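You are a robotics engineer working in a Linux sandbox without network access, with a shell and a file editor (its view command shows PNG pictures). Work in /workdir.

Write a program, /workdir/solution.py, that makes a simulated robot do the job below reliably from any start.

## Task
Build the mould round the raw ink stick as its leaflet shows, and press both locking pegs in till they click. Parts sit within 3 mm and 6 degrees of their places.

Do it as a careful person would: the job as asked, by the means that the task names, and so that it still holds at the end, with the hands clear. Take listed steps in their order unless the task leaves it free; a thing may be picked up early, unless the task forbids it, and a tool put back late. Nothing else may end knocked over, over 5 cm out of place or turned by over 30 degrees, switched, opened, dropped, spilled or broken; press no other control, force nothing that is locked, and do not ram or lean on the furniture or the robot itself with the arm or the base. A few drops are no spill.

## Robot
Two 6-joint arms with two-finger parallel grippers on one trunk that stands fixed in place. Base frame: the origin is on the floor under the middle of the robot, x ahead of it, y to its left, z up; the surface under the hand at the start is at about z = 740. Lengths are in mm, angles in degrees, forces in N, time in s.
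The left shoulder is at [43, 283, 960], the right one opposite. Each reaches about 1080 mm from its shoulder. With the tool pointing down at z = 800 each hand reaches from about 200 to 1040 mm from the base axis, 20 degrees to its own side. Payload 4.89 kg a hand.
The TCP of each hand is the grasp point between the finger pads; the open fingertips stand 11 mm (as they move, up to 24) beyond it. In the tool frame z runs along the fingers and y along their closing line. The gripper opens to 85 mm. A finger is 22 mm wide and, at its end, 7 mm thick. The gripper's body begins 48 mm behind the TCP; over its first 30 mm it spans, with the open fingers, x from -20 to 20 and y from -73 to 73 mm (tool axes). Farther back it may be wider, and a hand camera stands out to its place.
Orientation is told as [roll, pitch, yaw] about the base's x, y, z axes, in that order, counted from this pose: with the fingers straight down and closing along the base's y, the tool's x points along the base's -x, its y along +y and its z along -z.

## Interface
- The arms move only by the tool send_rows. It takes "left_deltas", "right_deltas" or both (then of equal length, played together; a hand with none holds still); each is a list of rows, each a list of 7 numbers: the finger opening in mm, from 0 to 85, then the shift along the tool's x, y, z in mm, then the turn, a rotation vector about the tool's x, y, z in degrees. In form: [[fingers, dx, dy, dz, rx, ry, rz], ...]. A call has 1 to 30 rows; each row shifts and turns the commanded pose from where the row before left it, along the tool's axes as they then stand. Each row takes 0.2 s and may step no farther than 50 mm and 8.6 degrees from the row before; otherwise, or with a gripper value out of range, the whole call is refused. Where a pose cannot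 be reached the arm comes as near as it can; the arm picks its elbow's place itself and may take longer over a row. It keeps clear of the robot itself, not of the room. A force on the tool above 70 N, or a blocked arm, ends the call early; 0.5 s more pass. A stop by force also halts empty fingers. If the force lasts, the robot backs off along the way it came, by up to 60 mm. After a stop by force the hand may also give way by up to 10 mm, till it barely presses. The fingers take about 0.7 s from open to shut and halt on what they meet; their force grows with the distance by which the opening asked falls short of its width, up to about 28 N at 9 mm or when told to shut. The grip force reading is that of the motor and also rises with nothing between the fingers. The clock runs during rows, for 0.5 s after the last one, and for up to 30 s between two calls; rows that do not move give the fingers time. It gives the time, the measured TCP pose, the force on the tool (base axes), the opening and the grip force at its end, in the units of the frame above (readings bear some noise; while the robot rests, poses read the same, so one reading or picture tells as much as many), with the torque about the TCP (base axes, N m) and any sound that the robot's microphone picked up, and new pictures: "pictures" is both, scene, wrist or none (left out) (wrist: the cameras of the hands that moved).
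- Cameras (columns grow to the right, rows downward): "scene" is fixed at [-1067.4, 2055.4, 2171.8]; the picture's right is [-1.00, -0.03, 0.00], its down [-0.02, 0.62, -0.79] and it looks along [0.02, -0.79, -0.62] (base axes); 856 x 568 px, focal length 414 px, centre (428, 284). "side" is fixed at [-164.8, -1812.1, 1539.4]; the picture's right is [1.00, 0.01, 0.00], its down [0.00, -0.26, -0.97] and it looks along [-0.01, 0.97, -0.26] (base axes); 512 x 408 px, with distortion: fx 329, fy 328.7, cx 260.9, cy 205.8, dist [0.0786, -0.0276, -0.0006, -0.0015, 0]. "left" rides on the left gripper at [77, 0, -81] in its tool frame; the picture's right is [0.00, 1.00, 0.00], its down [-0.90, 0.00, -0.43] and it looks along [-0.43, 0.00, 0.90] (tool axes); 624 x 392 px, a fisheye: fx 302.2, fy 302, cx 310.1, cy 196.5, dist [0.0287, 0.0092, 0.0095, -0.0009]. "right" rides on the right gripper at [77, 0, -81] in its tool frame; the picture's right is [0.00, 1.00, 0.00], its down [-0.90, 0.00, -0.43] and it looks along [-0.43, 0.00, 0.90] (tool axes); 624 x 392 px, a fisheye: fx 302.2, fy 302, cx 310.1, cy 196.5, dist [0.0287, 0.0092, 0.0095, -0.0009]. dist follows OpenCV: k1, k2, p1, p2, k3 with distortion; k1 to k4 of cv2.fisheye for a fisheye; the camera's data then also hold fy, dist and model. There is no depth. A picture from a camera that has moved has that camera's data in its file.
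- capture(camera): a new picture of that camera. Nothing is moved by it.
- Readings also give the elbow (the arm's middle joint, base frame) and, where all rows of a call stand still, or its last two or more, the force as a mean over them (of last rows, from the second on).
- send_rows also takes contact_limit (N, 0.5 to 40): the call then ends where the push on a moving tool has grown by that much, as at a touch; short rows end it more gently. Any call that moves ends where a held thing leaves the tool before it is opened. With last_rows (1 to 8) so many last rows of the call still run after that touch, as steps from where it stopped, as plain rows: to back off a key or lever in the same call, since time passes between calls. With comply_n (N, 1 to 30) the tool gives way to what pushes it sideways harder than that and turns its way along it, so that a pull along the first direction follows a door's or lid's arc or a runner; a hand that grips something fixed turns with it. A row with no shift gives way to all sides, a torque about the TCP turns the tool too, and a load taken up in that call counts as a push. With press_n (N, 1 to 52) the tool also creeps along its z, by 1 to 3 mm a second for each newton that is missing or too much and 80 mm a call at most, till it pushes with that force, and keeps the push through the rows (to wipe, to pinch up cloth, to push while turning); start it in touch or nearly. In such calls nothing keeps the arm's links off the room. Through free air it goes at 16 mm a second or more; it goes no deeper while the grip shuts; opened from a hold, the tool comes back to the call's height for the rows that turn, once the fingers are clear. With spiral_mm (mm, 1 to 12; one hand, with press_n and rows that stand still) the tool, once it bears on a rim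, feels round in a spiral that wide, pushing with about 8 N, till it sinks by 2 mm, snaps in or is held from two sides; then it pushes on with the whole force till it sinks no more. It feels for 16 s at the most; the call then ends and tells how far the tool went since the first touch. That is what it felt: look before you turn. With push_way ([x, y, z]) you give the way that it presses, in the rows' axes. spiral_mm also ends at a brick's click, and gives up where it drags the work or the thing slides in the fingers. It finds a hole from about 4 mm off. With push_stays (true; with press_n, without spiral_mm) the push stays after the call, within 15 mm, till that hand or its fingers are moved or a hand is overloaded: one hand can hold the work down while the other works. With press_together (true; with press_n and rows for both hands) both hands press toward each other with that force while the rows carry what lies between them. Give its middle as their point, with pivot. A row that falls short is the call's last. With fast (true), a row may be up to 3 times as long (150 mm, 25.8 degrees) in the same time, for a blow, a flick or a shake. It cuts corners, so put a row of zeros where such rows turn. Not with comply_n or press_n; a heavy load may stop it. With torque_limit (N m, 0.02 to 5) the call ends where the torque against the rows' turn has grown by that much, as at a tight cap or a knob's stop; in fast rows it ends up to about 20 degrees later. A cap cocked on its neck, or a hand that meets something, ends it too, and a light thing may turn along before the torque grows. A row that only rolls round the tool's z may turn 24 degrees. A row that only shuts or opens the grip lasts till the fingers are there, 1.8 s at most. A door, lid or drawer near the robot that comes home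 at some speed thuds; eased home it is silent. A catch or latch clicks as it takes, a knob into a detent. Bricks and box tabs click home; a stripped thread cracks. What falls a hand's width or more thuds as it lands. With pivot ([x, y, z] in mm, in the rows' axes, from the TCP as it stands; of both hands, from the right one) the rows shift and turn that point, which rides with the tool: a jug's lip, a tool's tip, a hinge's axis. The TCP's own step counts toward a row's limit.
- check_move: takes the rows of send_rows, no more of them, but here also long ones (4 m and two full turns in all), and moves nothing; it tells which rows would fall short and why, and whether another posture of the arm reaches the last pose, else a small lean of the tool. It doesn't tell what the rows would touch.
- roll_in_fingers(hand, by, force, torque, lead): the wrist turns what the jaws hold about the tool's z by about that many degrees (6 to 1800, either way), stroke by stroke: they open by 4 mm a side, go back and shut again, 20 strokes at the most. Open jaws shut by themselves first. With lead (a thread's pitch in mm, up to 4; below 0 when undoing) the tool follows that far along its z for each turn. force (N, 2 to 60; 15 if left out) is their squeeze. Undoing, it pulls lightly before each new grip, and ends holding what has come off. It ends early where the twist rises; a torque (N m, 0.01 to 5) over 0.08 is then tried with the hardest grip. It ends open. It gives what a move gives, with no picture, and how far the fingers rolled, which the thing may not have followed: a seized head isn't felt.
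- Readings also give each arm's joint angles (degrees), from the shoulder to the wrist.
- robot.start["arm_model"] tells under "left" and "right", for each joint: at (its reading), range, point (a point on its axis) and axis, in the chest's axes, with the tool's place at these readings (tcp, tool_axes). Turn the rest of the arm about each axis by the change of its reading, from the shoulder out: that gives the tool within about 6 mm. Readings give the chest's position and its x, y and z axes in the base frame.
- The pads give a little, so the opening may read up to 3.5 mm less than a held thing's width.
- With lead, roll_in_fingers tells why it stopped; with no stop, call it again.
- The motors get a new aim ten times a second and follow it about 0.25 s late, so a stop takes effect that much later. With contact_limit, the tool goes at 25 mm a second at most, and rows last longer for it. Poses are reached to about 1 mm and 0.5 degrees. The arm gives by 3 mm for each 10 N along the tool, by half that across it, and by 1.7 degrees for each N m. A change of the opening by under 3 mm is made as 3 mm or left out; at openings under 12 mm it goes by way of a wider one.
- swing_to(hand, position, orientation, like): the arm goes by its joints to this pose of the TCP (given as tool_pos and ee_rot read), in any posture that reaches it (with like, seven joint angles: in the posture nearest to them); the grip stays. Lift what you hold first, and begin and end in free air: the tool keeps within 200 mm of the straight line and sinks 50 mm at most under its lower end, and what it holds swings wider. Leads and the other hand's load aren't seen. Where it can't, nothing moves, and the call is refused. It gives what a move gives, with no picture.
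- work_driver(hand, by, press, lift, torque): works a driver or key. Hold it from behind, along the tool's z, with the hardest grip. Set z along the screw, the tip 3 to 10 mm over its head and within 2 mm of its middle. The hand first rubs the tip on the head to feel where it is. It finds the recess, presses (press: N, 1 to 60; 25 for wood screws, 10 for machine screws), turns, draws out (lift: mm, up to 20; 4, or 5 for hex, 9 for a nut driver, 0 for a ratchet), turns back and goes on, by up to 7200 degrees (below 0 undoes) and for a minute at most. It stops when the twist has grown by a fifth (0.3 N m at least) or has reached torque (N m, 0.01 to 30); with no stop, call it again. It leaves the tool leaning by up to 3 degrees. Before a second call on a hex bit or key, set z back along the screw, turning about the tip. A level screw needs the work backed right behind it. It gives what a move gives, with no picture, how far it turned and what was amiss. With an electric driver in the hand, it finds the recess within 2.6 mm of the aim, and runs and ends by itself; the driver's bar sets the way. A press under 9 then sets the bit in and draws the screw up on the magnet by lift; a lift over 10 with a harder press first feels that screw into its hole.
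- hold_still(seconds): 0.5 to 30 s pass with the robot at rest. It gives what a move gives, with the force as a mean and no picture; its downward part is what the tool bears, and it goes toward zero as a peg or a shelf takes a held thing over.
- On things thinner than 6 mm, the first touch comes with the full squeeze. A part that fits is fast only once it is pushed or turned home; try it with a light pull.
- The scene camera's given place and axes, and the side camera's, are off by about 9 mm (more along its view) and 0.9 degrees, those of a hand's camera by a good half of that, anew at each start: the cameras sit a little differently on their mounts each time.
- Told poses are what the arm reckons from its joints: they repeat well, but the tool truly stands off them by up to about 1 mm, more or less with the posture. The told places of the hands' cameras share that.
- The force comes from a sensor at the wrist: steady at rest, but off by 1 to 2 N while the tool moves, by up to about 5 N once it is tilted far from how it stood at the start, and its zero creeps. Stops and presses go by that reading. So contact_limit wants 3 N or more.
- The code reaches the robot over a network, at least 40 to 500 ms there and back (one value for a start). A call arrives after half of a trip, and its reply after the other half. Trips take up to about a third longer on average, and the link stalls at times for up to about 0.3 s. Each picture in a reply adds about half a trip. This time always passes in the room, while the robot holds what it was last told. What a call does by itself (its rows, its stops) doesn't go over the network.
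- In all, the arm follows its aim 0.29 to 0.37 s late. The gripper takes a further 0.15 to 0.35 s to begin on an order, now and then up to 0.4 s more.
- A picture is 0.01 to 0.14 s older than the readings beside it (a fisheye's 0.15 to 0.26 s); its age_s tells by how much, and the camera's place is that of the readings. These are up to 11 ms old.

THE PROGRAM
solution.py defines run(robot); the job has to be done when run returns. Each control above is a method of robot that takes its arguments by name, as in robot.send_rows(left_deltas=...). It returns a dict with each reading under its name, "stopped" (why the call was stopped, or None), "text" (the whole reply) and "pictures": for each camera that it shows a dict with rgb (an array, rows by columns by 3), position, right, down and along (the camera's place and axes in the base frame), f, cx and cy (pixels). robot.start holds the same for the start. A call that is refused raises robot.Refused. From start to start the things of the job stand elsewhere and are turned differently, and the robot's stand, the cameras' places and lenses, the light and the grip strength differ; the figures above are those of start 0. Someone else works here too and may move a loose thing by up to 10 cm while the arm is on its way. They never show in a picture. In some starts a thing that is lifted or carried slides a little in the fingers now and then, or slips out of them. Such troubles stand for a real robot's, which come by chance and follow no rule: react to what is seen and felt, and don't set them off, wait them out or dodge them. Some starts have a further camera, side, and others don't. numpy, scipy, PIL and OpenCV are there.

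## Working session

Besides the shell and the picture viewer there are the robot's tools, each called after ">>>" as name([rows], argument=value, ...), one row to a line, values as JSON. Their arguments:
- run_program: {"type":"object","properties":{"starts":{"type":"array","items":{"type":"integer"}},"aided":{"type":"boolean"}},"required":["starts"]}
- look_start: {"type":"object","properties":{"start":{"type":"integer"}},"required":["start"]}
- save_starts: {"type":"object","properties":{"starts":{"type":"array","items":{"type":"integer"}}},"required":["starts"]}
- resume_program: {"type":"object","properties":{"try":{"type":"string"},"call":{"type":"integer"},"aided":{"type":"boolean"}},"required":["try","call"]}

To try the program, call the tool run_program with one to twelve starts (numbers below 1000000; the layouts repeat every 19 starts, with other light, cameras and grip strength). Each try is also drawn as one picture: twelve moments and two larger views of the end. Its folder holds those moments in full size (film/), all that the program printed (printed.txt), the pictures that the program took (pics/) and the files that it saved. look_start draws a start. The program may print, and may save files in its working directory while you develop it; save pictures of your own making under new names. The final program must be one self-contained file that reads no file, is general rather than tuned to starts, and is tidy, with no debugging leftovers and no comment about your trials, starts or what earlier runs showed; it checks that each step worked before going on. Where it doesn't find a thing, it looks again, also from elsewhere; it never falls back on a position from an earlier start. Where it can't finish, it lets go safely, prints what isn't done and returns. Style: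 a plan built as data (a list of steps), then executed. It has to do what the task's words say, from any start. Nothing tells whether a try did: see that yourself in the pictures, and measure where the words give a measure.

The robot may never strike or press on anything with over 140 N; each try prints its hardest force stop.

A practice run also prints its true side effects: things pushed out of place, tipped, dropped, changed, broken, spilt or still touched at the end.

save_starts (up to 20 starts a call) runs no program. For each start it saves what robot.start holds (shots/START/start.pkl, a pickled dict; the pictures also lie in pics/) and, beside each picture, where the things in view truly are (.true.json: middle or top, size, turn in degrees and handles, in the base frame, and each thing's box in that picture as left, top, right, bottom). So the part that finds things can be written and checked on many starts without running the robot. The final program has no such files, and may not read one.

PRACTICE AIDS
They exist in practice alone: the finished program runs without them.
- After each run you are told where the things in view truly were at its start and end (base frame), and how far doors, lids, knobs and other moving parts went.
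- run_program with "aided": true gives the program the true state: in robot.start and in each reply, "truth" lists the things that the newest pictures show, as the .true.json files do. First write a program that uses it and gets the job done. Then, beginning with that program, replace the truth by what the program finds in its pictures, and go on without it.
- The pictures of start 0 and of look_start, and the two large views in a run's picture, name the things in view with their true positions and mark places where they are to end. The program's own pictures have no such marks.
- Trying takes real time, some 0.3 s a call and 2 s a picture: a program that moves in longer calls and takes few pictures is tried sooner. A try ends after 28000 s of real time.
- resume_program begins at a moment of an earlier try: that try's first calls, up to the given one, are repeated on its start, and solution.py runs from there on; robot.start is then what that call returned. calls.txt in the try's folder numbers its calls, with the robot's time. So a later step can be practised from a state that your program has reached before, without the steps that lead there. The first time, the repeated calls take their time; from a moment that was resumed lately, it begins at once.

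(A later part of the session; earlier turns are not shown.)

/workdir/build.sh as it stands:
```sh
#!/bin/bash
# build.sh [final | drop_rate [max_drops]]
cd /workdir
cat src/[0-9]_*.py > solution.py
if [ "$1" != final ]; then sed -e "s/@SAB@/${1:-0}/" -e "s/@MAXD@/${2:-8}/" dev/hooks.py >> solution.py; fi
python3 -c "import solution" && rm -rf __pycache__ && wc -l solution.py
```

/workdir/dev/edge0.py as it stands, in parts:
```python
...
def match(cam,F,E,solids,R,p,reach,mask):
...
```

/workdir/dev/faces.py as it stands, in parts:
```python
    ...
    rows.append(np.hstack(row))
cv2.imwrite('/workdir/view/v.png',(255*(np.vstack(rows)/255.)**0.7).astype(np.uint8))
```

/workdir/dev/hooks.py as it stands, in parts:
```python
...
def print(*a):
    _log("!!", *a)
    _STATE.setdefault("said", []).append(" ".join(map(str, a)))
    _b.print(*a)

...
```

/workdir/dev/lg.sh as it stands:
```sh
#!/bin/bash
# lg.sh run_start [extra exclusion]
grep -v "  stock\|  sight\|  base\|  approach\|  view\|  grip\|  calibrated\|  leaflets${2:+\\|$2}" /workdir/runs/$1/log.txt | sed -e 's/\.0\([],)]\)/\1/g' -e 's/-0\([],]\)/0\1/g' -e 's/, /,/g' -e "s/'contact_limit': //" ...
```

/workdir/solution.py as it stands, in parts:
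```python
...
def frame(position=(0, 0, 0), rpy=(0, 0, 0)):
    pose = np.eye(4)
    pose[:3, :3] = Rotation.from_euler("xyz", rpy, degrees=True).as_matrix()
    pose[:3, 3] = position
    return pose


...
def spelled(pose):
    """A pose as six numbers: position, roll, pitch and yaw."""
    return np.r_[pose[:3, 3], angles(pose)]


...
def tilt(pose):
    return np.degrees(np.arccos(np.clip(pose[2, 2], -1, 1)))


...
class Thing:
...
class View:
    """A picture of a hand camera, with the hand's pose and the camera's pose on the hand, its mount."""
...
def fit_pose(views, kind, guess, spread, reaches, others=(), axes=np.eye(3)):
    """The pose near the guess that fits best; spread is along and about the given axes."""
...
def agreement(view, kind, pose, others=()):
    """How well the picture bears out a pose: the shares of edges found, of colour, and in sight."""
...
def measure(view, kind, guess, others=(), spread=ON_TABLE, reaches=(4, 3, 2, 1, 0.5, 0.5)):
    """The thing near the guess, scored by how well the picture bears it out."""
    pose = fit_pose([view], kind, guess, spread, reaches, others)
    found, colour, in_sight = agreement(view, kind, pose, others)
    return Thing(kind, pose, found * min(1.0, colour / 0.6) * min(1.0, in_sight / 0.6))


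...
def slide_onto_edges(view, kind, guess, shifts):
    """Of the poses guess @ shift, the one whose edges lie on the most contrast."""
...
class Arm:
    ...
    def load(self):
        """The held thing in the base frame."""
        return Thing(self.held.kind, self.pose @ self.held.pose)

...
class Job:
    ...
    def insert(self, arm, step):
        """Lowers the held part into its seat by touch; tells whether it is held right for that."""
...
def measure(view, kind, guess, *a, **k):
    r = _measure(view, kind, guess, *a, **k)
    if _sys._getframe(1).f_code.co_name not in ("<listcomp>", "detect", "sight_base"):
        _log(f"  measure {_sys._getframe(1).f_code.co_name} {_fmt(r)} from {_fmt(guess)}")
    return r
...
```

```bash
cd /workdir && cat > dev/seatstats.py <<'E'
import re,glob,sys,numpy as np,collections
D=collections.defaultdict(list)
for f in sorted(glob.glob('/workdir/runs/*/log.txt')):
    n=int(f.split('/')[-2][:3])
    if n<int(sys.argv[1]): continue
    for l in open(f):
        m=re.match(r'  measure fit (.*):([\d.]+)@(\[.*\]) from (\[.*\])',l)
        if m:
            a,b=np.array(eval(m[3])),np.array(eval(m[4]))
            D[m[1]].append((np.hypot(*(a-b)[:2]),*(a-b)[[0,1,2,5]],float(m[2]),f.split('/')[-2]))
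for k,v in D.items():
    v.sort(reverse=True)
    print(k,len(v),'median %.2f'%np.median([x[0] for x in v]))
    for x in v[:6 if 'ink' in k else 2]: print('   ',np.round(x[:-1],2),x[-1])
E
python3 dev/seatstats.py 19; dev/lg.sh 026_start404 "  hyp" | cut -c1-200 | grep -A16 "fit \[put in the ink"
```

```text
carved die 35 median 0.32
    [ 0.71 -0.5   0.5   1.5  -0.2   0.86] 019_start200
    [ 0.64 -0.5  -0.4   1.4   0.2   0.91] 020_start210
end block 70 median 0.32
    [ 0.85 -0.3   0.8  -0.6  -0.5   0.96] 020_start216
    [ 0.58  0.3   0.5  -0.3  -0.2   0.76] 019_start204
side cheek 70 median 0.32
    [0.71 0.5  0.5  0.7  0.   1.  ] 026_start401
    [ 0.7   0.    0.7   0.9  -0.1   0.99] 022_start306
ink stick 35 median 0.82
    [ 2.16 -2.1   0.5   1.7   0.2   0.91] 022_start307
    [ 2.1  -2.1   0.1   0.8   0.    0.86] 026_start404
    [ 2.02  1.7   1.1  -0.4  -2.1   0.65] 020_start216
    [ 2.02  1.7   1.1  -0.6  -1.6   0.58] 019_start205
    [ 2.   -1.6   1.2   2.3   0.6   0.93] 022_start301
    [ 1.99  1.9  -0.6   0.9  -0.9   0.54] 020_start213
pressing block 35 median 0.98
    [ 1.43 -0.6   1.3   1.9   0.1   0.91] 019_start204
    [ 1.33 -0.3   1.3   2.7   0.1   0.66] 019_start202
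yoke 35 median 0.36
    [ 1.02  0.2  -1.   -0.6   0.1   0.98] 022_start307
    [ 0.82 -0.2  -0.8  -0.4   0.2   1.  ] 019_start202
locking peg 70 median 0.45
    [1.200e+00 1.200e+00 1.000e-01 9.000e-01 1.087e+02 8.800e-01] 020_start210
    [ 9.100e-01  9.000e-01 -1.000e-01  4.000e-01  1.458e+02  8.500e-01] 022_start304
> fit [put in the ink stick]
> take [left,ink stick:1.00@[732.8,291.4,745.9,0,0,113.2],grasp(w22.0 m0 c0 [0,0,23.4,0,0,180])]
  measure take ink stick:1.00@[733.1,291.3,745.9,0,0,113.1] from [732.8,291.4,745.9,0,0,113.2]
  send t=584.4 {7} -> None [] at [733.4,291.3,769,0,0.2,-66.9] aimz 769.2 F [0.1,0,0.9] open 30.8
  held ink stick:1.00@[0.1,-0.1,-23.2,0,0.1,179.9]
  taken ink stick:1.00@[0.1,-0.1,-23.2,0,0.1,179.9]
> line_up [left,put in the ink stick,[0,0]]
  held ink stick:1.00@[0.1,-0.1,-23.2,0,0.1,179.9]
  held ink stick:1.00@[0.1,-0.2,-23.1,0,0.1,180]
  send t=605.5 {10} -> None [] at [747.2,0,812.1,-0.3,0.1,-89.9] aimz 811.8 F [0.1,-0.5,2.6] open 21.4
  measure fit ink stick:0.86@[744.9,0.2,778.8,-0.1,-0.4,90.1] from [747,0.1,778,0,0,90.1]
> fit [put in the pressing block]
> take [left,pressing block:0.88@[799.3,236.7,748.9,0,0,90.7],grasp(w24.0 m0 c0 [0,0,21.8,0,0,180])]
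  measure take pressing block:0.98@[798.9,236.4,748.8,0,0,90.6] from [799.3,236.7,748.9,0,0,90.7]
  send t=627.9 {7} -> None [] at [798.7,236.2,770.7,-0.1,-0.1,-89.3] aimz 770.5 F [0.3,-1,0.9] open 33.5
  held pressing block:1.00@[-0.2,-0.1,-21.9,0,0,180]
  taken pressing block:1.00@[-0.2,-0.1,-21.9,0,0,180]
```

```bash
cd /workdir && ./build.sh final && cp -r src dev/src_v6 && cp solution.py dev/final_v6.py && md5sum solution.py && grep -n "print(\|open(\|pickle\|truth" solution.py
```

```text
1659 solution.py
c55155b57c92c85c5832f04631e65dcd  solution.py
1061:def footprint(points):
1395:        self.bare |= cv2.dilate(footprint(apply(thing.pose, kind.shape.corners)), np.ones((21, 21), np.uint8))
1453:            free &= 1 - footprint(apply(thing.pose, thing.kind.shape.corners))
1543:        self.outside = cv2.distanceTransform(1 - footprint(np.vstack(corners)), cv2.DIST_L2, 3) * GRID
1647:            print(f"{step.name}: {setback}")
1659:        print("Not done:", "; ".join(left_over))
```

>>> run_program(starts=[500,501,502,503,504,505,506,507,508,509])

```text
start 500: the program ran to its end; ended at 701 s after 258 calls; force stops 0; side effects: none; picture: runs/027_start500/film.png
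truly, at the start (base frame, mm): carved die middle [665.0, 303.0, 746.0], turned 136.0 degrees; end block middle [769.0, 338.0, 754.0], turned 35.0 degrees; side cheek middle [725.0, -139.0, 754.0], turned -91.0 degrees; end block middle [853.0, 312.0, 754.0], turned -55.0 degrees; side cheek middle [722.0, 9.0, 754.0], turned -85.0 degrees; raw ink stick middle [737.0, 235.0, 746.0], turned 7.0 degrees; red pressing block middle [844.0, 226.0, 749.0], turned 131.0 degrees; mould yoke middle [647.0, 31.0, 746.0], turned -97.0 degrees; blue locking peg middle [782.0, -159.0, 749.0], turned -94.0 degrees; blue locking peg middle [804.0, -222.0, 749.0], turned 89.0 degrees; peg holder middle [667.0, -148.0, 756.0], turned -90.0 degrees; brass brush cap middle [720.0, 535.0, 761.0], turned -90.0 degrees; cork stopper middle [797.0, 537.0, 751.0], turned -90.0 degrees; pocket brush middle [639.0, 585.0, 752.0], turned 0.0 degrees; brush rest middle [640.0, 600.0, 746.0], turned -90.0 degrees; white mixing dish middle [720.0, 612.0, 749.0], turned -90.0 degrees
truly, at the end (base frame, mm): carved die middle [797.0, 50.0, 766.0], turned 90.0 degrees; end block middle [797.0, 103.0, 774.0], turned 0.0 degrees; side cheek middle [818.0, 50.0, 774.0], turned -90.0 degrees; end block middle [797.0, -3.0, 774.0], turned 90.0 degrees; side cheek middle [776.0, 50.0, 774.0], turned -90.0 degrees; raw ink stick middle [797.0, 50.0, 778.0], turned 90.0 degrees; red pressing block middle [797.0, 50.0, 793.0], turned 90.0 degrees; mould yoke middle [797.0, 50.0, 809.0], turned -90.0 degrees; blue locking peg middle [797.0, -33.0, 811.0], turned -172.0 degrees; blue locking peg middle [797.0, 133.0, 811.0], turned 180.0 degrees; pocket brush middle [639.0, 585.0, 752.0], turned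 0.0 degrees; blue-bound cane middle [625.0, -655.0, 755.0], turned -179.0 degrees; brush rest middle [640.0, 600.0, 746.0], turned -90.0 degrees; white-bound cane middle [671.0, -655.0, 755.0], turned -179.0 degrees; brass brush cap middle [720.0, 535.0, 761.0], turned -90.0 degrees; cane rest middle [692.0, -655.0, 746.0], turned -90.0 degrees

start 501: the program ran to its end; ended at 797 s after 262 calls; force stops 0; side effects: none; picture: runs/027_start501/film.png
truly, at the start (base frame, mm): carved die middle [579.0, 207.0, 746.0], turned -81.0 degrees; end block middle [534.0, 28.0, 754.0], turned -113.0 degrees; side cheek middle [672.0, -254.0, 754.0], turned -31.0 degrees; end block middle [480.0, 59.0, 754.0], turned -108.0 degrees; side cheek middle [511.0, -240.0, 754.0], turned 91.0 degrees; raw ink stick middle [663.0, 176.0, 746.0], turned 71.0 degrees; red pressing block middle [774.0, 208.0, 749.0], turned -75.0 degrees; mould yoke middle [599.0, -101.0, 746.0], turned -102.0 degrees; blue locking peg middle [724.0, 64.0, 749.0], turned 61.0 degrees; blue locking peg middle [512.0, -350.0, 749.0], turned 121.0 degrees; peg holder middle [567.0, -298.0, 756.0], turned -90.0 degrees; brass brush cap middle [620.0, 385.0, 761.0], turned -90.0 degrees; pocket brush middle [539.0, 435.0, 752.0], turned 0.0 degrees; brush rest middle [540.0, 450.0, 746.0], turned -90.0 degrees; cork stopper middle [697.0, 387.0, 751.0], turned -90.0 degrees; mould leaflet middle [873.0, -115.0, 873.0], turned -90.0 degrees
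truly, at the end (base frame, mm): carved die middle [697.0, -100.0, 766.0], turned -90.0 degrees; end block middle [697.0, -47.0, 774.0], turned 179.0 degrees; side cheek middle [718.0, -100.0, 774.0], turned -90.0 degrees; end block middle [697.0, -153.0, 774.0], turned 0.0 degrees; side cheek middle [676.0, -100.0, 774.0], turned 90.0 degrees; red pressing block middle [697.0, -100.0, 793.0], turned -90.0 degrees; mould yoke middle [697.0, -100.0, 809.0], turned -90.0 degrees; blue locking peg middle [697.0, -17.0, 811.0], turned -164.0 degrees; blue locking peg middle [697.0, -183.0, 811.0], turned 179.0 degrees; pocket brush middle [539.0, 435.0, 752.0], turned 0.0 degrees; brush rest middle [540.0, 450.0, 746.0], turned -90.0 degrees; white mixing dish middle [620.0, 462.0, 749.0], turned -90.0 degrees; brass brush cap middle [620.0, 385.0, 761.0], turned -90.0 degrees; peg holder middle [567.0, -298.0, 756.0], turned -90.0 degrees; paint block middle [662.0, 630.0, 753.0], turned -90.0 degrees; blue-bound cane middle [525.0, -805.0, 755.0], turned -179.0 degrees

start 502: the program ran to its end; ended at 724 s after 257 calls; force stops 0; side effects: none; picture: runs/027_start502/film.png
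truly, at the start (base frame, mm): carved die middle [591.0, 134.0, 746.0], turned 0.0 degrees; end block middle [491.0, 121.0, 754.0], turned -171.0 degrees; side cheek middle [738.0, -225.0, 754.0], turned -114.0 degrees; end block middle [604.0, -131.0, 754.0], turned 9.0 degrees; side cheek middle [668.0, -349.0, 754.0], turned 14.0 degrees; raw ink stick middle [699.0, 269.0, 746.0], turned 144.0 degrees; red pressing block middle [709.0, 149.0, 749.0], turned -113.0 degrees; mould yoke middle [544.0, -2.0, 746.0], turned 35.0 degrees; blue locking peg middle [501.0, -139.0, 749.0], turned -115.0 degrees; blue locking peg middle [661.0, -173.0, 749.0], turned 162.0 degrees; peg holder middle [567.0, -248.0, 756.0], turned -90.0 degrees; brass brush cap middle [620.0, 435.0, 761.0], turned -90.0 degrees; cork stopper middle [697.0, 437.0, 751.0], turned -90.0 degrees; mould leaflet middle [896.0, -68.0, 873.0], turned -88.0 degrees
truly, at the end (base frame, mm): carved die middle [697.0, -50.0, 766.0], turned 90.0 degrees; end block middle [697.0, -103.0, 774.0], turned -180.0 degrees; side cheek middle [676.0, -50.0, 774.0], turned -90.0 degrees; end block middle [697.0, 3.0, 774.0], turned 0.0 degrees; side cheek middle [718.0, -50.0, 774.0], turned -90.0 degrees; raw ink stick middle [697.0, -50.0, 778.0], turned 90.0 degrees; red pressing block middle [698.0, -50.0, 793.0], turned -90.0 degrees; mould yoke middle [697.0, -50.0, 809.0], turned 90.0 degrees; blue locking peg middle [697.0, -133.0, 811.0], turned -167.0 degrees; blue locking peg middle [697.0, 33.0, 811.0], turned -164.0 degrees; pocket brush middle [539.0, 485.0, 752.0], turned 0.0 degrees; brush rest middle [540.0, 500.0, 746.0], turned -90.0 degrees; brass brush cap middle [620.0, 435.0,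 761.0], turned -90.0 degrees; white mixing dish middle [620.0, 512.0, 749.0], turned -90.0 degrees; blue-bound cane middle [525.0, -755.0, 755.0], turned -179.0 degrees; white-bound cane middle [571.0, -755.0, 755.0], turned -179.0 degrees

start 503: the program ran to its end; ended at 780 s after 281 calls; force stops 0; side effects: none; picture: runs/027_start503/film.png
truly, at the start (base frame, mm): carved die middle [570.0, 301.0, 746.0], turned 9.0 degrees; end block middle [690.0, 409.0, 754.0], turned -44.0 degrees; side cheek middle [676.0, -68.0, 754.0], turned -29.0 degrees; end block middle [602.0, 53.0, 754.0], turned -67.0 degrees; side cheek middle [552.0, -213.0, 754.0], turned 35.0 degrees; raw ink stick middle [555.0, 392.0, 746.0], turned 108.0 degrees; red pressing block middle [721.0, 302.0, 749.0], turned -144.0 degrees; mould yoke middle [537.0, 134.0, 746.0], turned -101.0 degrees; blue locking peg middle [856.0, -156.0, 750.0], turned -174.0 degrees; blue locking peg middle [784.0, -150.0, 749.0], turned -143.0 degrees; peg holder middle [567.0, -98.0, 756.0], turned -90.0 degrees; mould leaflet middle [893.0, 117.0, 873.0], turned -88.0 degrees
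truly, at the end (base frame, mm): carved die middle [697.0, 100.0, 766.0], turned 90.0 degrees; side cheek middle [718.0, 100.0, 774.0], turned -90.0 degrees; end block middle [697.0, 153.0, 774.0], turned -90.0 degrees; side cheek middle [677.0, 100.0, 774.0], turned 90.0 degrees; red pressing block middle [698.0, 101.0, 793.0], turned 90.0 degrees; mould yoke middle [697.0, 101.0, 809.0], turned -90.0 degrees; blue locking peg middle [697.0, 183.0, 811.0], turned -172.0 degrees; blue locking peg middle [697.0, 17.0, 811.0], turned 164.0 degrees; blue-bound cane middle [525.0, -605.0, 755.0], turned -179.0 degrees; white-bound cane middle [571.0, -605.0, 755.0], turned -179.0 degrees; brush rest middle [540.0, 650.0, 746.0], turned -90.0 degrees; cane rest middle [592.0, -605.0, 746.0], turned -90.0 degrees; red-bound cane middle [617.0, -605.0, 755.0], turned -179.0 degrees; white mixing dish middle [620.0, 662.0, 749.0], turned -90.0 degrees; black-bound cane middle [663.0, -605.0, 755.0], turned -179.0 degrees; teal water pot middle [697.0, 665.0, 761.0], turned -90.0 degrees
set the first end block: the end block does not lie as it did

start 504: the program ran to its end; ended at 772 s after 266 calls; force stops 0; side effects: none; picture: runs/027_start504/film.png
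truly, at the start (base frame, mm): carved die middle [669.0, 306.0, 746.0], turned -65.0 degrees; end block middle [613.0, 189.0, 754.0], turned 26.0 degrees; side cheek middle [549.0, -241.0, 754.0], turned -81.0 degrees; end block middle [701.0, 200.0, 754.0], turned -3.0 degrees; side cheek middle [759.0, -229.0, 754.0], turned -18.0 degrees; raw ink stick middle [576.0, 25.0, 746.0], turned -133.0 degrees; red pressing block middle [766.0, 315.0, 749.0], turned 38.0 degrees; mould yoke middle [658.0, 51.0, 746.0], turned -93.0 degrees; blue locking peg middle [790.0, -302.0, 749.0], turned -94.0 degrees; blue locking peg middle [610.0, -340.0, 749.0], turned -170.0 degrees; peg holder middle [617.0, -248.0, 756.0], turned -90.0 degrees; brass brush cap middle [670.0, 435.0, 761.0], turned -90.0 degrees; pocket brush middle [589.0, 485.0, 752.0], turned 0.0 degrees; brush rest middle [590.0, 500.0, 746.0], turned -90.0 degrees; cork stopper middle [747.0, 437.0, 751.0], turned -90.0 degrees
truly, at the end (base frame, mm): carved die middle [747.0, -49.0, 766.0], turned 90.0 degrees; end block middle [747.0, 3.0, 774.0], turned -180.0 degrees; side cheek middle [768.0, -50.0, 774.0], turned -90.0 degrees; end block middle [747.0, -103.0, 774.0], turned 0.0 degrees; side cheek middle [726.0, -49.0, 774.0], turned -90.0 degrees; raw ink stick middle [748.0, -50.0, 778.0], turned -90.0 degrees; red pressing block middle [747.0, -51.0, 793.0], turned 90.0 degrees; mould yoke middle [747.0, -50.0, 809.0], turned -90.0 degrees; blue locking peg middle [747.0, 33.0, 811.0], turned 170.0 degrees; blue locking peg middle [747.0, -133.0, 811.0], turned -179.0 degrees; pocket brush middle [589.0, 485.0, 752.0], turned 0.0 degrees; brush rest middle [590.0, 500.0, 746.0], turned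 -90.0 degrees; brass brush cap middle [670.0, 435.0, 761.0], turned -90.0 degrees; white mixing dish middle [670.0, 512.0, 749.0], turned -90.0 degrees; blue-bound cane middle [575.0, -755.0, 755.0], turned -179.0 degrees; white-bound cane middle [621.0, -755.0, 755.0], turned -179.0 degrees
set the second side cheek: the side cheek does not lie as it did

start 505: the program ran to its end; ended at 668 s after 255 calls; force stops 0; side effects: none; picture: runs/027_start505/film.png
truly, at the start (base frame, mm): carved die middle [576.0, 133.0, 746.0], turned -23.0 degrees; end block middle [622.0, -7.0, 754.0], turned 125.0 degrees; side cheek middle [591.0, -335.0, 754.0], turned -171.0 degrees; end block middle [671.0, 117.0, 754.0], turned -94.0 degrees; side cheek middle [806.0, -222.0, 754.0], turned -28.0 degrees; raw ink stick middle [503.0, -118.0, 746.0], turned -94.0 degrees; red pressing block middle [528.0, 36.0, 749.0], turned -87.0 degrees; mould yoke middle [572.0, -50.0, 746.0], turned -90.0 degrees; blue locking peg middle [841.0, -329.0, 749.0], turned -47.0 degrees; blue locking peg middle [627.0, -76.0, 749.0], turned 140.0 degrees; peg holder middle [567.0, -248.0, 756.0], turned -90.0 degrees; mould leaflet middle [885.0, 43.0, 873.0], turned -91.0 degrees; blue-bound cane middle [525.0, -755.0, 755.0], turned -179.0 degrees; white-bound cane middle [571.0, -755.0, 755.0], turned -179.0 degrees; red-bound cane middle [617.0, -755.0, 755.0], turned -179.0 degrees; cane rest middle [592.0, -755.0, 746.0], turned -90.0 degrees
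truly, at the end (base frame, mm): carved die middle [697.0, -50.0, 766.0], turned -90.0 degrees; end block middle [697.0, -103.0, 774.0], turned 0.0 degrees; side cheek middle [718.0, -49.0, 774.0], turned 90.0 degrees; end block middle [697.0, 3.0, 774.0], turned -90.0 degrees; side cheek middle [676.0, -49.0, 774.0], turned -90.0 degrees; raw ink stick middle [698.0, -49.0, 778.0], turned -89.0 degrees; red pressing block middle [697.0, -49.0, 793.0], turned -90.0 degrees; mould yoke middle [697.0, -50.0, 809.0], turned -90.0 degrees; blue locking peg middle [697.0, 33.0, 811.0], turned -164.0 degrees; pocket brush middle [539.0, 485.0, 752.0], turned 0.0 degrees; brush rest middle [540.0, 500.0, 746.0], turned -90.0 degrees; brass brush cap middle [620.0, 435.0, 761.0], turned -90.0 degrees; white mixing dish middle [620.0, 512.0, 749.0], turned -90.0 degrees; blue-bound cane middle [525.0, -755.0, 755.0], turned -179.0 degrees; white-bound cane middle [571.0, -755.0, 755.0], turned -179.0 degrees; teal water pot middle [697.0, 515.0, 761.0], turned -90.0 degrees

start 506: the program ran to its end; ended at 799 s after 274 calls; force stops 0; side effects: none; picture: runs/027_start506/film.png
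truly, at the start (base frame, mm): carved die middle [616.0, -134.0, 746.0], turned -119.0 degrees; end block middle [717.0, 128.0, 754.0], turned 1.0 degrees; side cheek middle [488.0, -250.0, 754.0], turned -87.0 degrees; end block middle [644.0, 104.0, 754.0], turned 27.0 degrees; side cheek middle [676.0, -276.0, 754.0], turned 60.0 degrees; raw ink stick middle [578.0, 245.0, 746.0], turned 43.0 degrees; red pressing block middle [726.0, 176.0, 749.0], turned 179.0 degrees; mould yoke middle [506.0, -39.0, 746.0], turned -67.0 degrees; blue locking peg middle [582.0, -335.0, 749.0], turned 177.0 degrees; blue locking peg middle [763.0, -13.0, 749.0], turned 133.0 degrees; peg holder middle [567.0, -248.0, 756.0], turned -90.0 degrees
truly, at the end (base frame, mm): carved die middle [697.0, -49.0, 766.0], turned -90.0 degrees; end block middle [697.0, 3.0, 774.0], turned 0.0 degrees; side cheek middle [718.0, -50.0, 774.0], turned -90.0 degrees; end block middle [697.0, -103.0, 774.0], turned -90.0 degrees; side cheek middle [676.0, -49.0, 774.0], turned 90.0 degrees; red pressing block middle [698.0, -49.0, 793.0], turned 90.0 degrees; mould yoke middle [697.0, -50.0, 809.0], turned -90.0 degrees; blue locking peg middle [697.0, -133.0, 811.0], turned 146.0 degrees; blue locking peg middle [697.0, 33.0, 811.0], turned -146.0 degrees; pocket brush middle [539.0, 485.0, 752.0], turned 0.0 degrees; brush rest middle [540.0, 500.0, 746.0], turned -90.0 degrees; brass brush cap middle [620.0, 435.0, 761.0], turned -90.0 degrees; white mixing dish middle [620.0, 512.0, 749.0], turned -90.0 degrees; blue-bound cane middle [525.0, -755.0, 755.0], turned -179.0 degrees; white-bound cane middle [571.0, -755.0, 755.0], turned -179.0 degrees; teal water pot middle [697.0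, 515.0, 761.0], turned -90.0 degrees

start 507: the program ran to its end; ended at 754 s after 267 calls; force stops 0; side effects: none; picture: runs/027_start507/film.png
truly, at the start (base frame, mm): carved die middle [579.0, 384.0, 746.0], turned -30.0 degrees; end block middle [506.0, 110.0, 754.0], turned 165.0 degrees; side cheek middle [590.0, 76.0, 754.0], turned -105.0 degrees; end block middle [824.0, 373.0, 754.0], turned -62.0 degrees; side cheek middle [793.0, -193.0, 754.0], turned -168.0 degrees; raw ink stick middle [767.0, 236.0, 746.0], turned -109.0 degrees; red pressing block middle [499.0, 54.0, 749.0], turned -8.0 degrees; mould yoke middle [621.0, 241.0, 746.0], turned -3.0 degrees; blue locking peg middle [588.0, 186.0, 750.0], turned 155.0 degrees; blue locking peg middle [494.0, -39.0, 749.0], turned 89.0 degrees; peg holder middle [567.0, -148.0, 756.0], turned -90.0 degrees; brass brush cap middle [620.0, 535.0, 761.0], turned -90.0 degrees; cork stopper middle [697.0, 537.0, 751.0], turned -90.0 degrees; mould leaflet middle [904.0, 67.0, 873.0], turned -91.0 degrees; teal water pot middle [697.0, 615.0, 761.0], turned -90.0 degrees; pocket brush middle [539.0, 585.0, 752.0], turned 0.0 degrees
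truly, at the end (base frame, mm): carved die middle [697.0, 50.0, 766.0], turned 90.0 degrees; end block middle [697.0, -3.0, 774.0], turned -90.0 degrees; side cheek middle [676.0, 50.0, 774.0], turned 90.0 degrees; end block middle [697.0, 103.0, 774.0], turned 90.0 degrees; side cheek middle [718.0, 50.0, 774.0], turned 90.0 degrees; red pressing block middle [697.0, 51.0, 793.0], turned -90.0 degrees; mould yoke middle [697.0, 50.0, 809.0], turned 90.0 degrees; blue locking peg middle [697.0, -33.0, 811.0], turned -175.0 degrees; blue locking peg middle [697.0, 133.0, 811.0], turned -158.0 degrees; pocket brush middle [539.0, 585.0, 752.0], turned 0.0 degrees; brush rest middle [540.0, 600.0, 746.0], turned -90.0 degrees; blue-bound cane middle [525.0, -655.0, 755.0], turned -179.0 degrees; white-bound cane middle [571.0, -655.0, 755.0], turned -179.0 degrees; cane rest middle [592.0, -655.0, 746.0], turned -90.0 degrees; white mixing dish middle [620.0, 612.0, 749.0], turned -90.0 degrees; red-bound cane middle [617.0, -655.0, 755.0], turned -179.0 degrees
stick the second peg in: the locking peg does not lie as it did

start 508: the program ran to its end; ended at 745 s after 275 calls; force stops 0; side effects: none; picture: runs/027_start508/film.png
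truly, at the start (base frame, mm): carved die middle [566.0, 314.0, 746.0], turned 49.0 degrees; end block middle [681.0, 257.0, 754.0], turned 15.0 degrees; side cheek middle [572.0, -2.0, 754.0], turned -87.0 degrees; end block middle [755.0, 219.0, 754.0], turned 140.0 degrees; side cheek middle [766.0, -38.0, 754.0], turned -92.0 degrees; raw ink stick middle [738.0, 329.0, 746.0], turned -110.0 degrees; red pressing block middle [506.0, 56.0, 749.0], turned 133.0 degrees; mould yoke middle [552.0, 150.0, 746.0], turned 13.0 degrees; blue locking peg middle [633.0, -223.0, 750.0], turned 166.0 degrees; blue locking peg middle [619.0, 37.0, 749.0], turned 108.0 degrees; brass brush cap middle [620.0, 535.0, 761.0], turned -90.0 degrees; cork stopper middle [697.0, 537.0, 751.0], turned -90.0 degrees; peg holder middle [567.0, -148.0, 756.0], turned -90.0 degrees; teal water pot middle [697.0, 615.0, 761.0], turned -90.0 degrees; pocket brush middle [539.0, 585.0, 752.0], turned 0.0 degrees; white mixing dish middle [620.0, 612.0, 749.0], turned -90.0 degrees
truly, at the end (base frame, mm): carved die middle [697.0, 50.0, 766.0], turned -90.0 degrees; end block middle [697.0, 103.0, 774.0], turned 180.0 degrees; side cheek middle [718.0, 50.0, 774.0], turned -90.0 degrees; end block middle [697.0, -3.0, 774.0], turned 90.0 degrees; side cheek middle [676.0, 50.0, 774.0], turned -90.0 degrees; raw ink stick middle [697.0, 51.0, 778.0], turned -90.0 degrees; red pressing block middle [697.0, 51.0, 793.0], turned 90.0 degrees; mould yoke middle [697.0, 50.0, 809.0], turned -90.0 degrees; blue locking peg middle [697.0, 133.0, 811.0], turned -159.0 degrees; blue locking peg middle [697.0, -33.0, 811.0], turned -159.0 degrees; pocket brush middle [539.0, 585.0, 752.0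], turned 0.0 degrees; brush rest middle [540.0, 600.0, 746.0], turned -90.0 degrees; blue-bound cane middle [525.0, -655.0, 755.0], turned -179.0 degrees; brass brush cap middle [620.0, 535.0, 761.0], turned -90.0 degrees; white-bound cane middle [571.0, -655.0, 755.0], turned -179.0 degrees; cane rest middle [592.0, -655.0, 746.0], turned -90.0 degrees
put in the pressing block: the pressing block does not lie as it did

start 509: the program ran to its end; ended at 784 s after 246 calls; force stops 0; side effects: none; picture: runs/027_start509/film.png
truly, at the start (base frame, mm): carved die middle [568.0, 163.0, 746.0], turned -25.0 degrees; end block middle [585.0, 259.0, 754.0], turned -6.0 degrees; side cheek middle [621.0, -177.0, 754.0], turned -178.0 degrees; end block middle [573.0, 333.0, 754.0], turned -50.0 degrees; side cheek middle [722.0, -34.0, 754.0], turned 0.0 degrees; raw ink stick middle [600.0, 396.0, 746.0], turned -9.0 degrees; red pressing block middle [758.0, 345.0, 749.0], turned -43.0 degrees; mould yoke middle [671.0, 266.0, 746.0], turned -90.0 degrees; blue locking peg middle [676.0, 126.0, 749.0], turned -111.0 degrees; blue locking peg middle [594.0, 57.0, 749.0], turned 19.0 degrees; peg holder middle [617.0, -98.0, 756.0], turned -90.0 degrees; brass brush cap middle [670.0, 585.0, 761.0], turned -90.0 degrees
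truly, at the end (base frame, mm): carved die middle [747.0, 100.0, 766.0], turned -90.0 degrees; end block middle [747.0, 153.0, 774.0], turned -90.0 degrees; side cheek middle [768.0, 100.0, 774.0], turned 90.0 degrees; end block middle [747.0, 48.0, 774.0], turned 91.0 degrees; side cheek middle [726.0, 100.0, 774.0], turned -90.0 degrees; raw ink stick middle [745.0, 100.0, 778.0], turned -89.0 degrees; red pressing block middle [748.0, 101.0, 793.0], turned -90.0 degrees; mould yoke middle [747.0, 100.0, 809.0], turned -90.0 degrees; blue locking peg middle [747.0, 17.0, 811.0], turned 168.0 degrees; blue locking peg middle [747.0, 183.0, 811.0], turned -179.0 degrees; blue-bound cane middle [575.0, -605.0, 755.0], turned -179.0 degrees; pocket brush middle [589.0, 635.0, 752.0], turned 0.0 degrees; brush rest middle [590.0, 650.0, 746.0], turned -90.0 degrees; white-bound cane middle [621.0, -605.0, 755.0], turned -179.0 degrees; cane rest middle [642.0, -605.0, 746.0], turned -90.0 degrees; red-bound cane middle [667.0, -605.0, 755.0], turned -179.0 degrees
```

```bash
cd /workdir && ls runs/027_start501 runs/027_start501/film; ls runs/027_start501/pics | tail -8; cat runs/027_start501/pics/$(ls runs/027_start501/pics | grep json | tail -1); tail -5 runs/027_start501/calls.txt | cut -c1-200; grep -c . runs/027_start501/calls.txt; grep -i "snap\|click" runs/027_start501/calls.txt | head
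```

```text
runs/027_start501:
calls.txt
film
film.png
pics
printed.txt
solution.py

runs/027_start501/film:
00_0s.png
01_24s.png
02_59s.png
03_102s.png
04_135s.png
05_181s.png
06_228s.png
07_288s.png
08_362s.png
09_516s.png
10_642s.png
11_797s.png
302_left.json
302_left.png
304_left.json
304_left.png
306_left.json
306_left.png
308_left.json
308_left.png
{"position": [750.4, 47.7, 941.9], "right": [0.9406, -0.3396, -0.0009], "down": [-0.257, -0.7133, 0.652], "along": [-0.2222, -0.613, -0.7583], "f": 302.2, "cx": 310.1, "cy": 196.5, "fy": 302.0, "dist": [0.0287, 0.0092, 0.0095, -0.0009], "model": "fisheye", "age_s": 0.232}258 782.6 s send_rows
259 783.0 s capture
260 788.8 s send_rows
261 789.2 s capture
262 796.7 s send_rows
262
```

```bash
cd /workdir && cat > dev/sheet.py <<'E'
"""sheet.py RUN:bx,by ... : ink picture and two last pictures of each run, with the ink measured against the base"""
import sys, glob, json, cv2, numpy as np
sys.path.insert(0,'/workdir'); sys.dont_write_bytecode=True
import solution as S
from scipy.spatial.transform import Rotation
def cam(f):
    m=json.load(open(f[:-3]+'json')); P=np.eye(4)
    P[:3,:3]=Rotation.from_matrix(np.column_stack([m['right'],m['down'],m['along']])).as_matrix(); P[:3,3]=m['position']
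    return m,P
def proj(m,P,pt):
    p=np.linalg.inv(P)@np.r_[pt,1]; r=np.hypot(p[0],p[1])+1e-9; a=np.arctan2(r,p[2])
    return p[:2]/r*a*m['f']+(m['cx'],m['cy'])
M=np.eye(4); M[:3,:3]=Rotation.from_matrix(np.column_stack([[0,1,0],[0.9,0,0.43],[0.43,0,-0.9]])).as_matrix(); M[:3,3]=(-77,0,81)
tiles=[]
for arg in sys.argv[1:]:
    run,b=arg.split(':'); bx,by=map(float,b.split(','))
    fs=[f for f in sorted(glob.glob(f'/workdir/runs/{run}/pics/*.png')) if 'left' in f or 'right' in f]
    ink=None
    for f in fs:
        m,P=cam(f); hand=P@np.linalg.inv(M)
        if np.hypot(hand[0,3]-bx,hand[1,3]-by)<12 and hand[2,3]>850 and S.tilt(hand)<8:
            im=cv2.imread(f).astype(float)
            us=[proj(m,P,(bx,by+d,784)).astype(int) for d in (-20,0,20)]
            v=np.mean([im[u[1]-3:u[1]+4,u[0]-3:u[0]+4].reshape(-1,3).mean(0) for u in us],0)
            if v.max()<110 and v[2]/v[0]<1.45: ink=f
    row=[]
    for f in (ink,fs[-5],fs[-3]):
        if f is None: row.append(np.zeros((170,212,3),np.uint8)); continue
        m,P=cam(f); u=proj(m,P,(bx,by,785)); k=0.5 if f==ink else 0.66
        t=cv2.warpAffine(cv2.imread(f),np.array([[k,0,106-k*u[0]],[0,k,85-k*u[1]]]),(212,170),flags=cv2.INTER_AREA)
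        cv2.putText(t,run.split('start')[1],(2,14),0,0.5,(0,0,255),1); row.append(t)
    if ink:
        m,P=cam(ink); m['rgb']=cv2.imread(ink)[:,:,::-1]
        view=S.View(m,P@np.linalg.inv(M),30,M)
        parts=[(S.END,(s*53,0,14)) for s in (-1,1)]+[(S.CHEEK,(0,s*20.9,14)) for s in (-1,1)]
        base=S.frame((bx,by,760),(0,0,90))
        shifts=[S.frame((u,v,z)) for u in range(-12,13,2) for v in range(-12,13,2) for z in range(-12,13,3)]
        base=S.slide_onto_edges(view,S.BASE,base,shifts)
        for _ in range(2):
            others=[S.Thing(k,base@S.frame(p)) for k,p in parts]
            base=S.fit_pose([view],S.BASE,base,(8,8,8,1.5,1.5,1.5),(3,2,1,0.5,0.5),others)
        t=S.measure(view,S.INK,base@S.frame((0,0,18)),others,(2,2,0.2,0.2,0.2,3),(2,1,0.5,0.5))
        print(run,'base fit %.2f'%S.agreement(view,S.BASE,base,others)[0],'ink score %.2f'%t.score,'off',S.spelled(np.linalg.inv(base@S.frame((0,0,18)))@t.pose)[[0,1,5]].round(1))
    tiles.append(np.hstack(row))
while len(tiles)%2: tiles.append(np.zeros_like(tiles[0]))
cv2.imwrite('/workdir/view/v.png',np.vstack([np.hstack(tiles[i:i+2]) for i in range(0,len(tiles),2)]))
E
python3 dev/sheet.py 027_start501:697,-100 027_start503:697,100 027_start505:697,-50 027_start506:697,-50 027_start507:697,50 027_start509:747,100
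```

```text
027_start501 base fit 0.94 ink score 0.85 off [0.1 0.1 0.9]
027_start503 base fit 0.93 ink score 0.54 off [-0.   2.1  0.2]
027_start505 base fit 0.96 ink score 0.44 off [ 0.4  1.  -2. ]
027_start506 base fit 0.97 ink score 0.81 off [ 0.1 -0.1 -1.3]
027_start507 base fit 0.91 ink score 0.62 off [ 0.6 -1.  -0.4]
027_start509 base fit 0.94 ink score 0.71 off [-0.4  2.   0.5]
```

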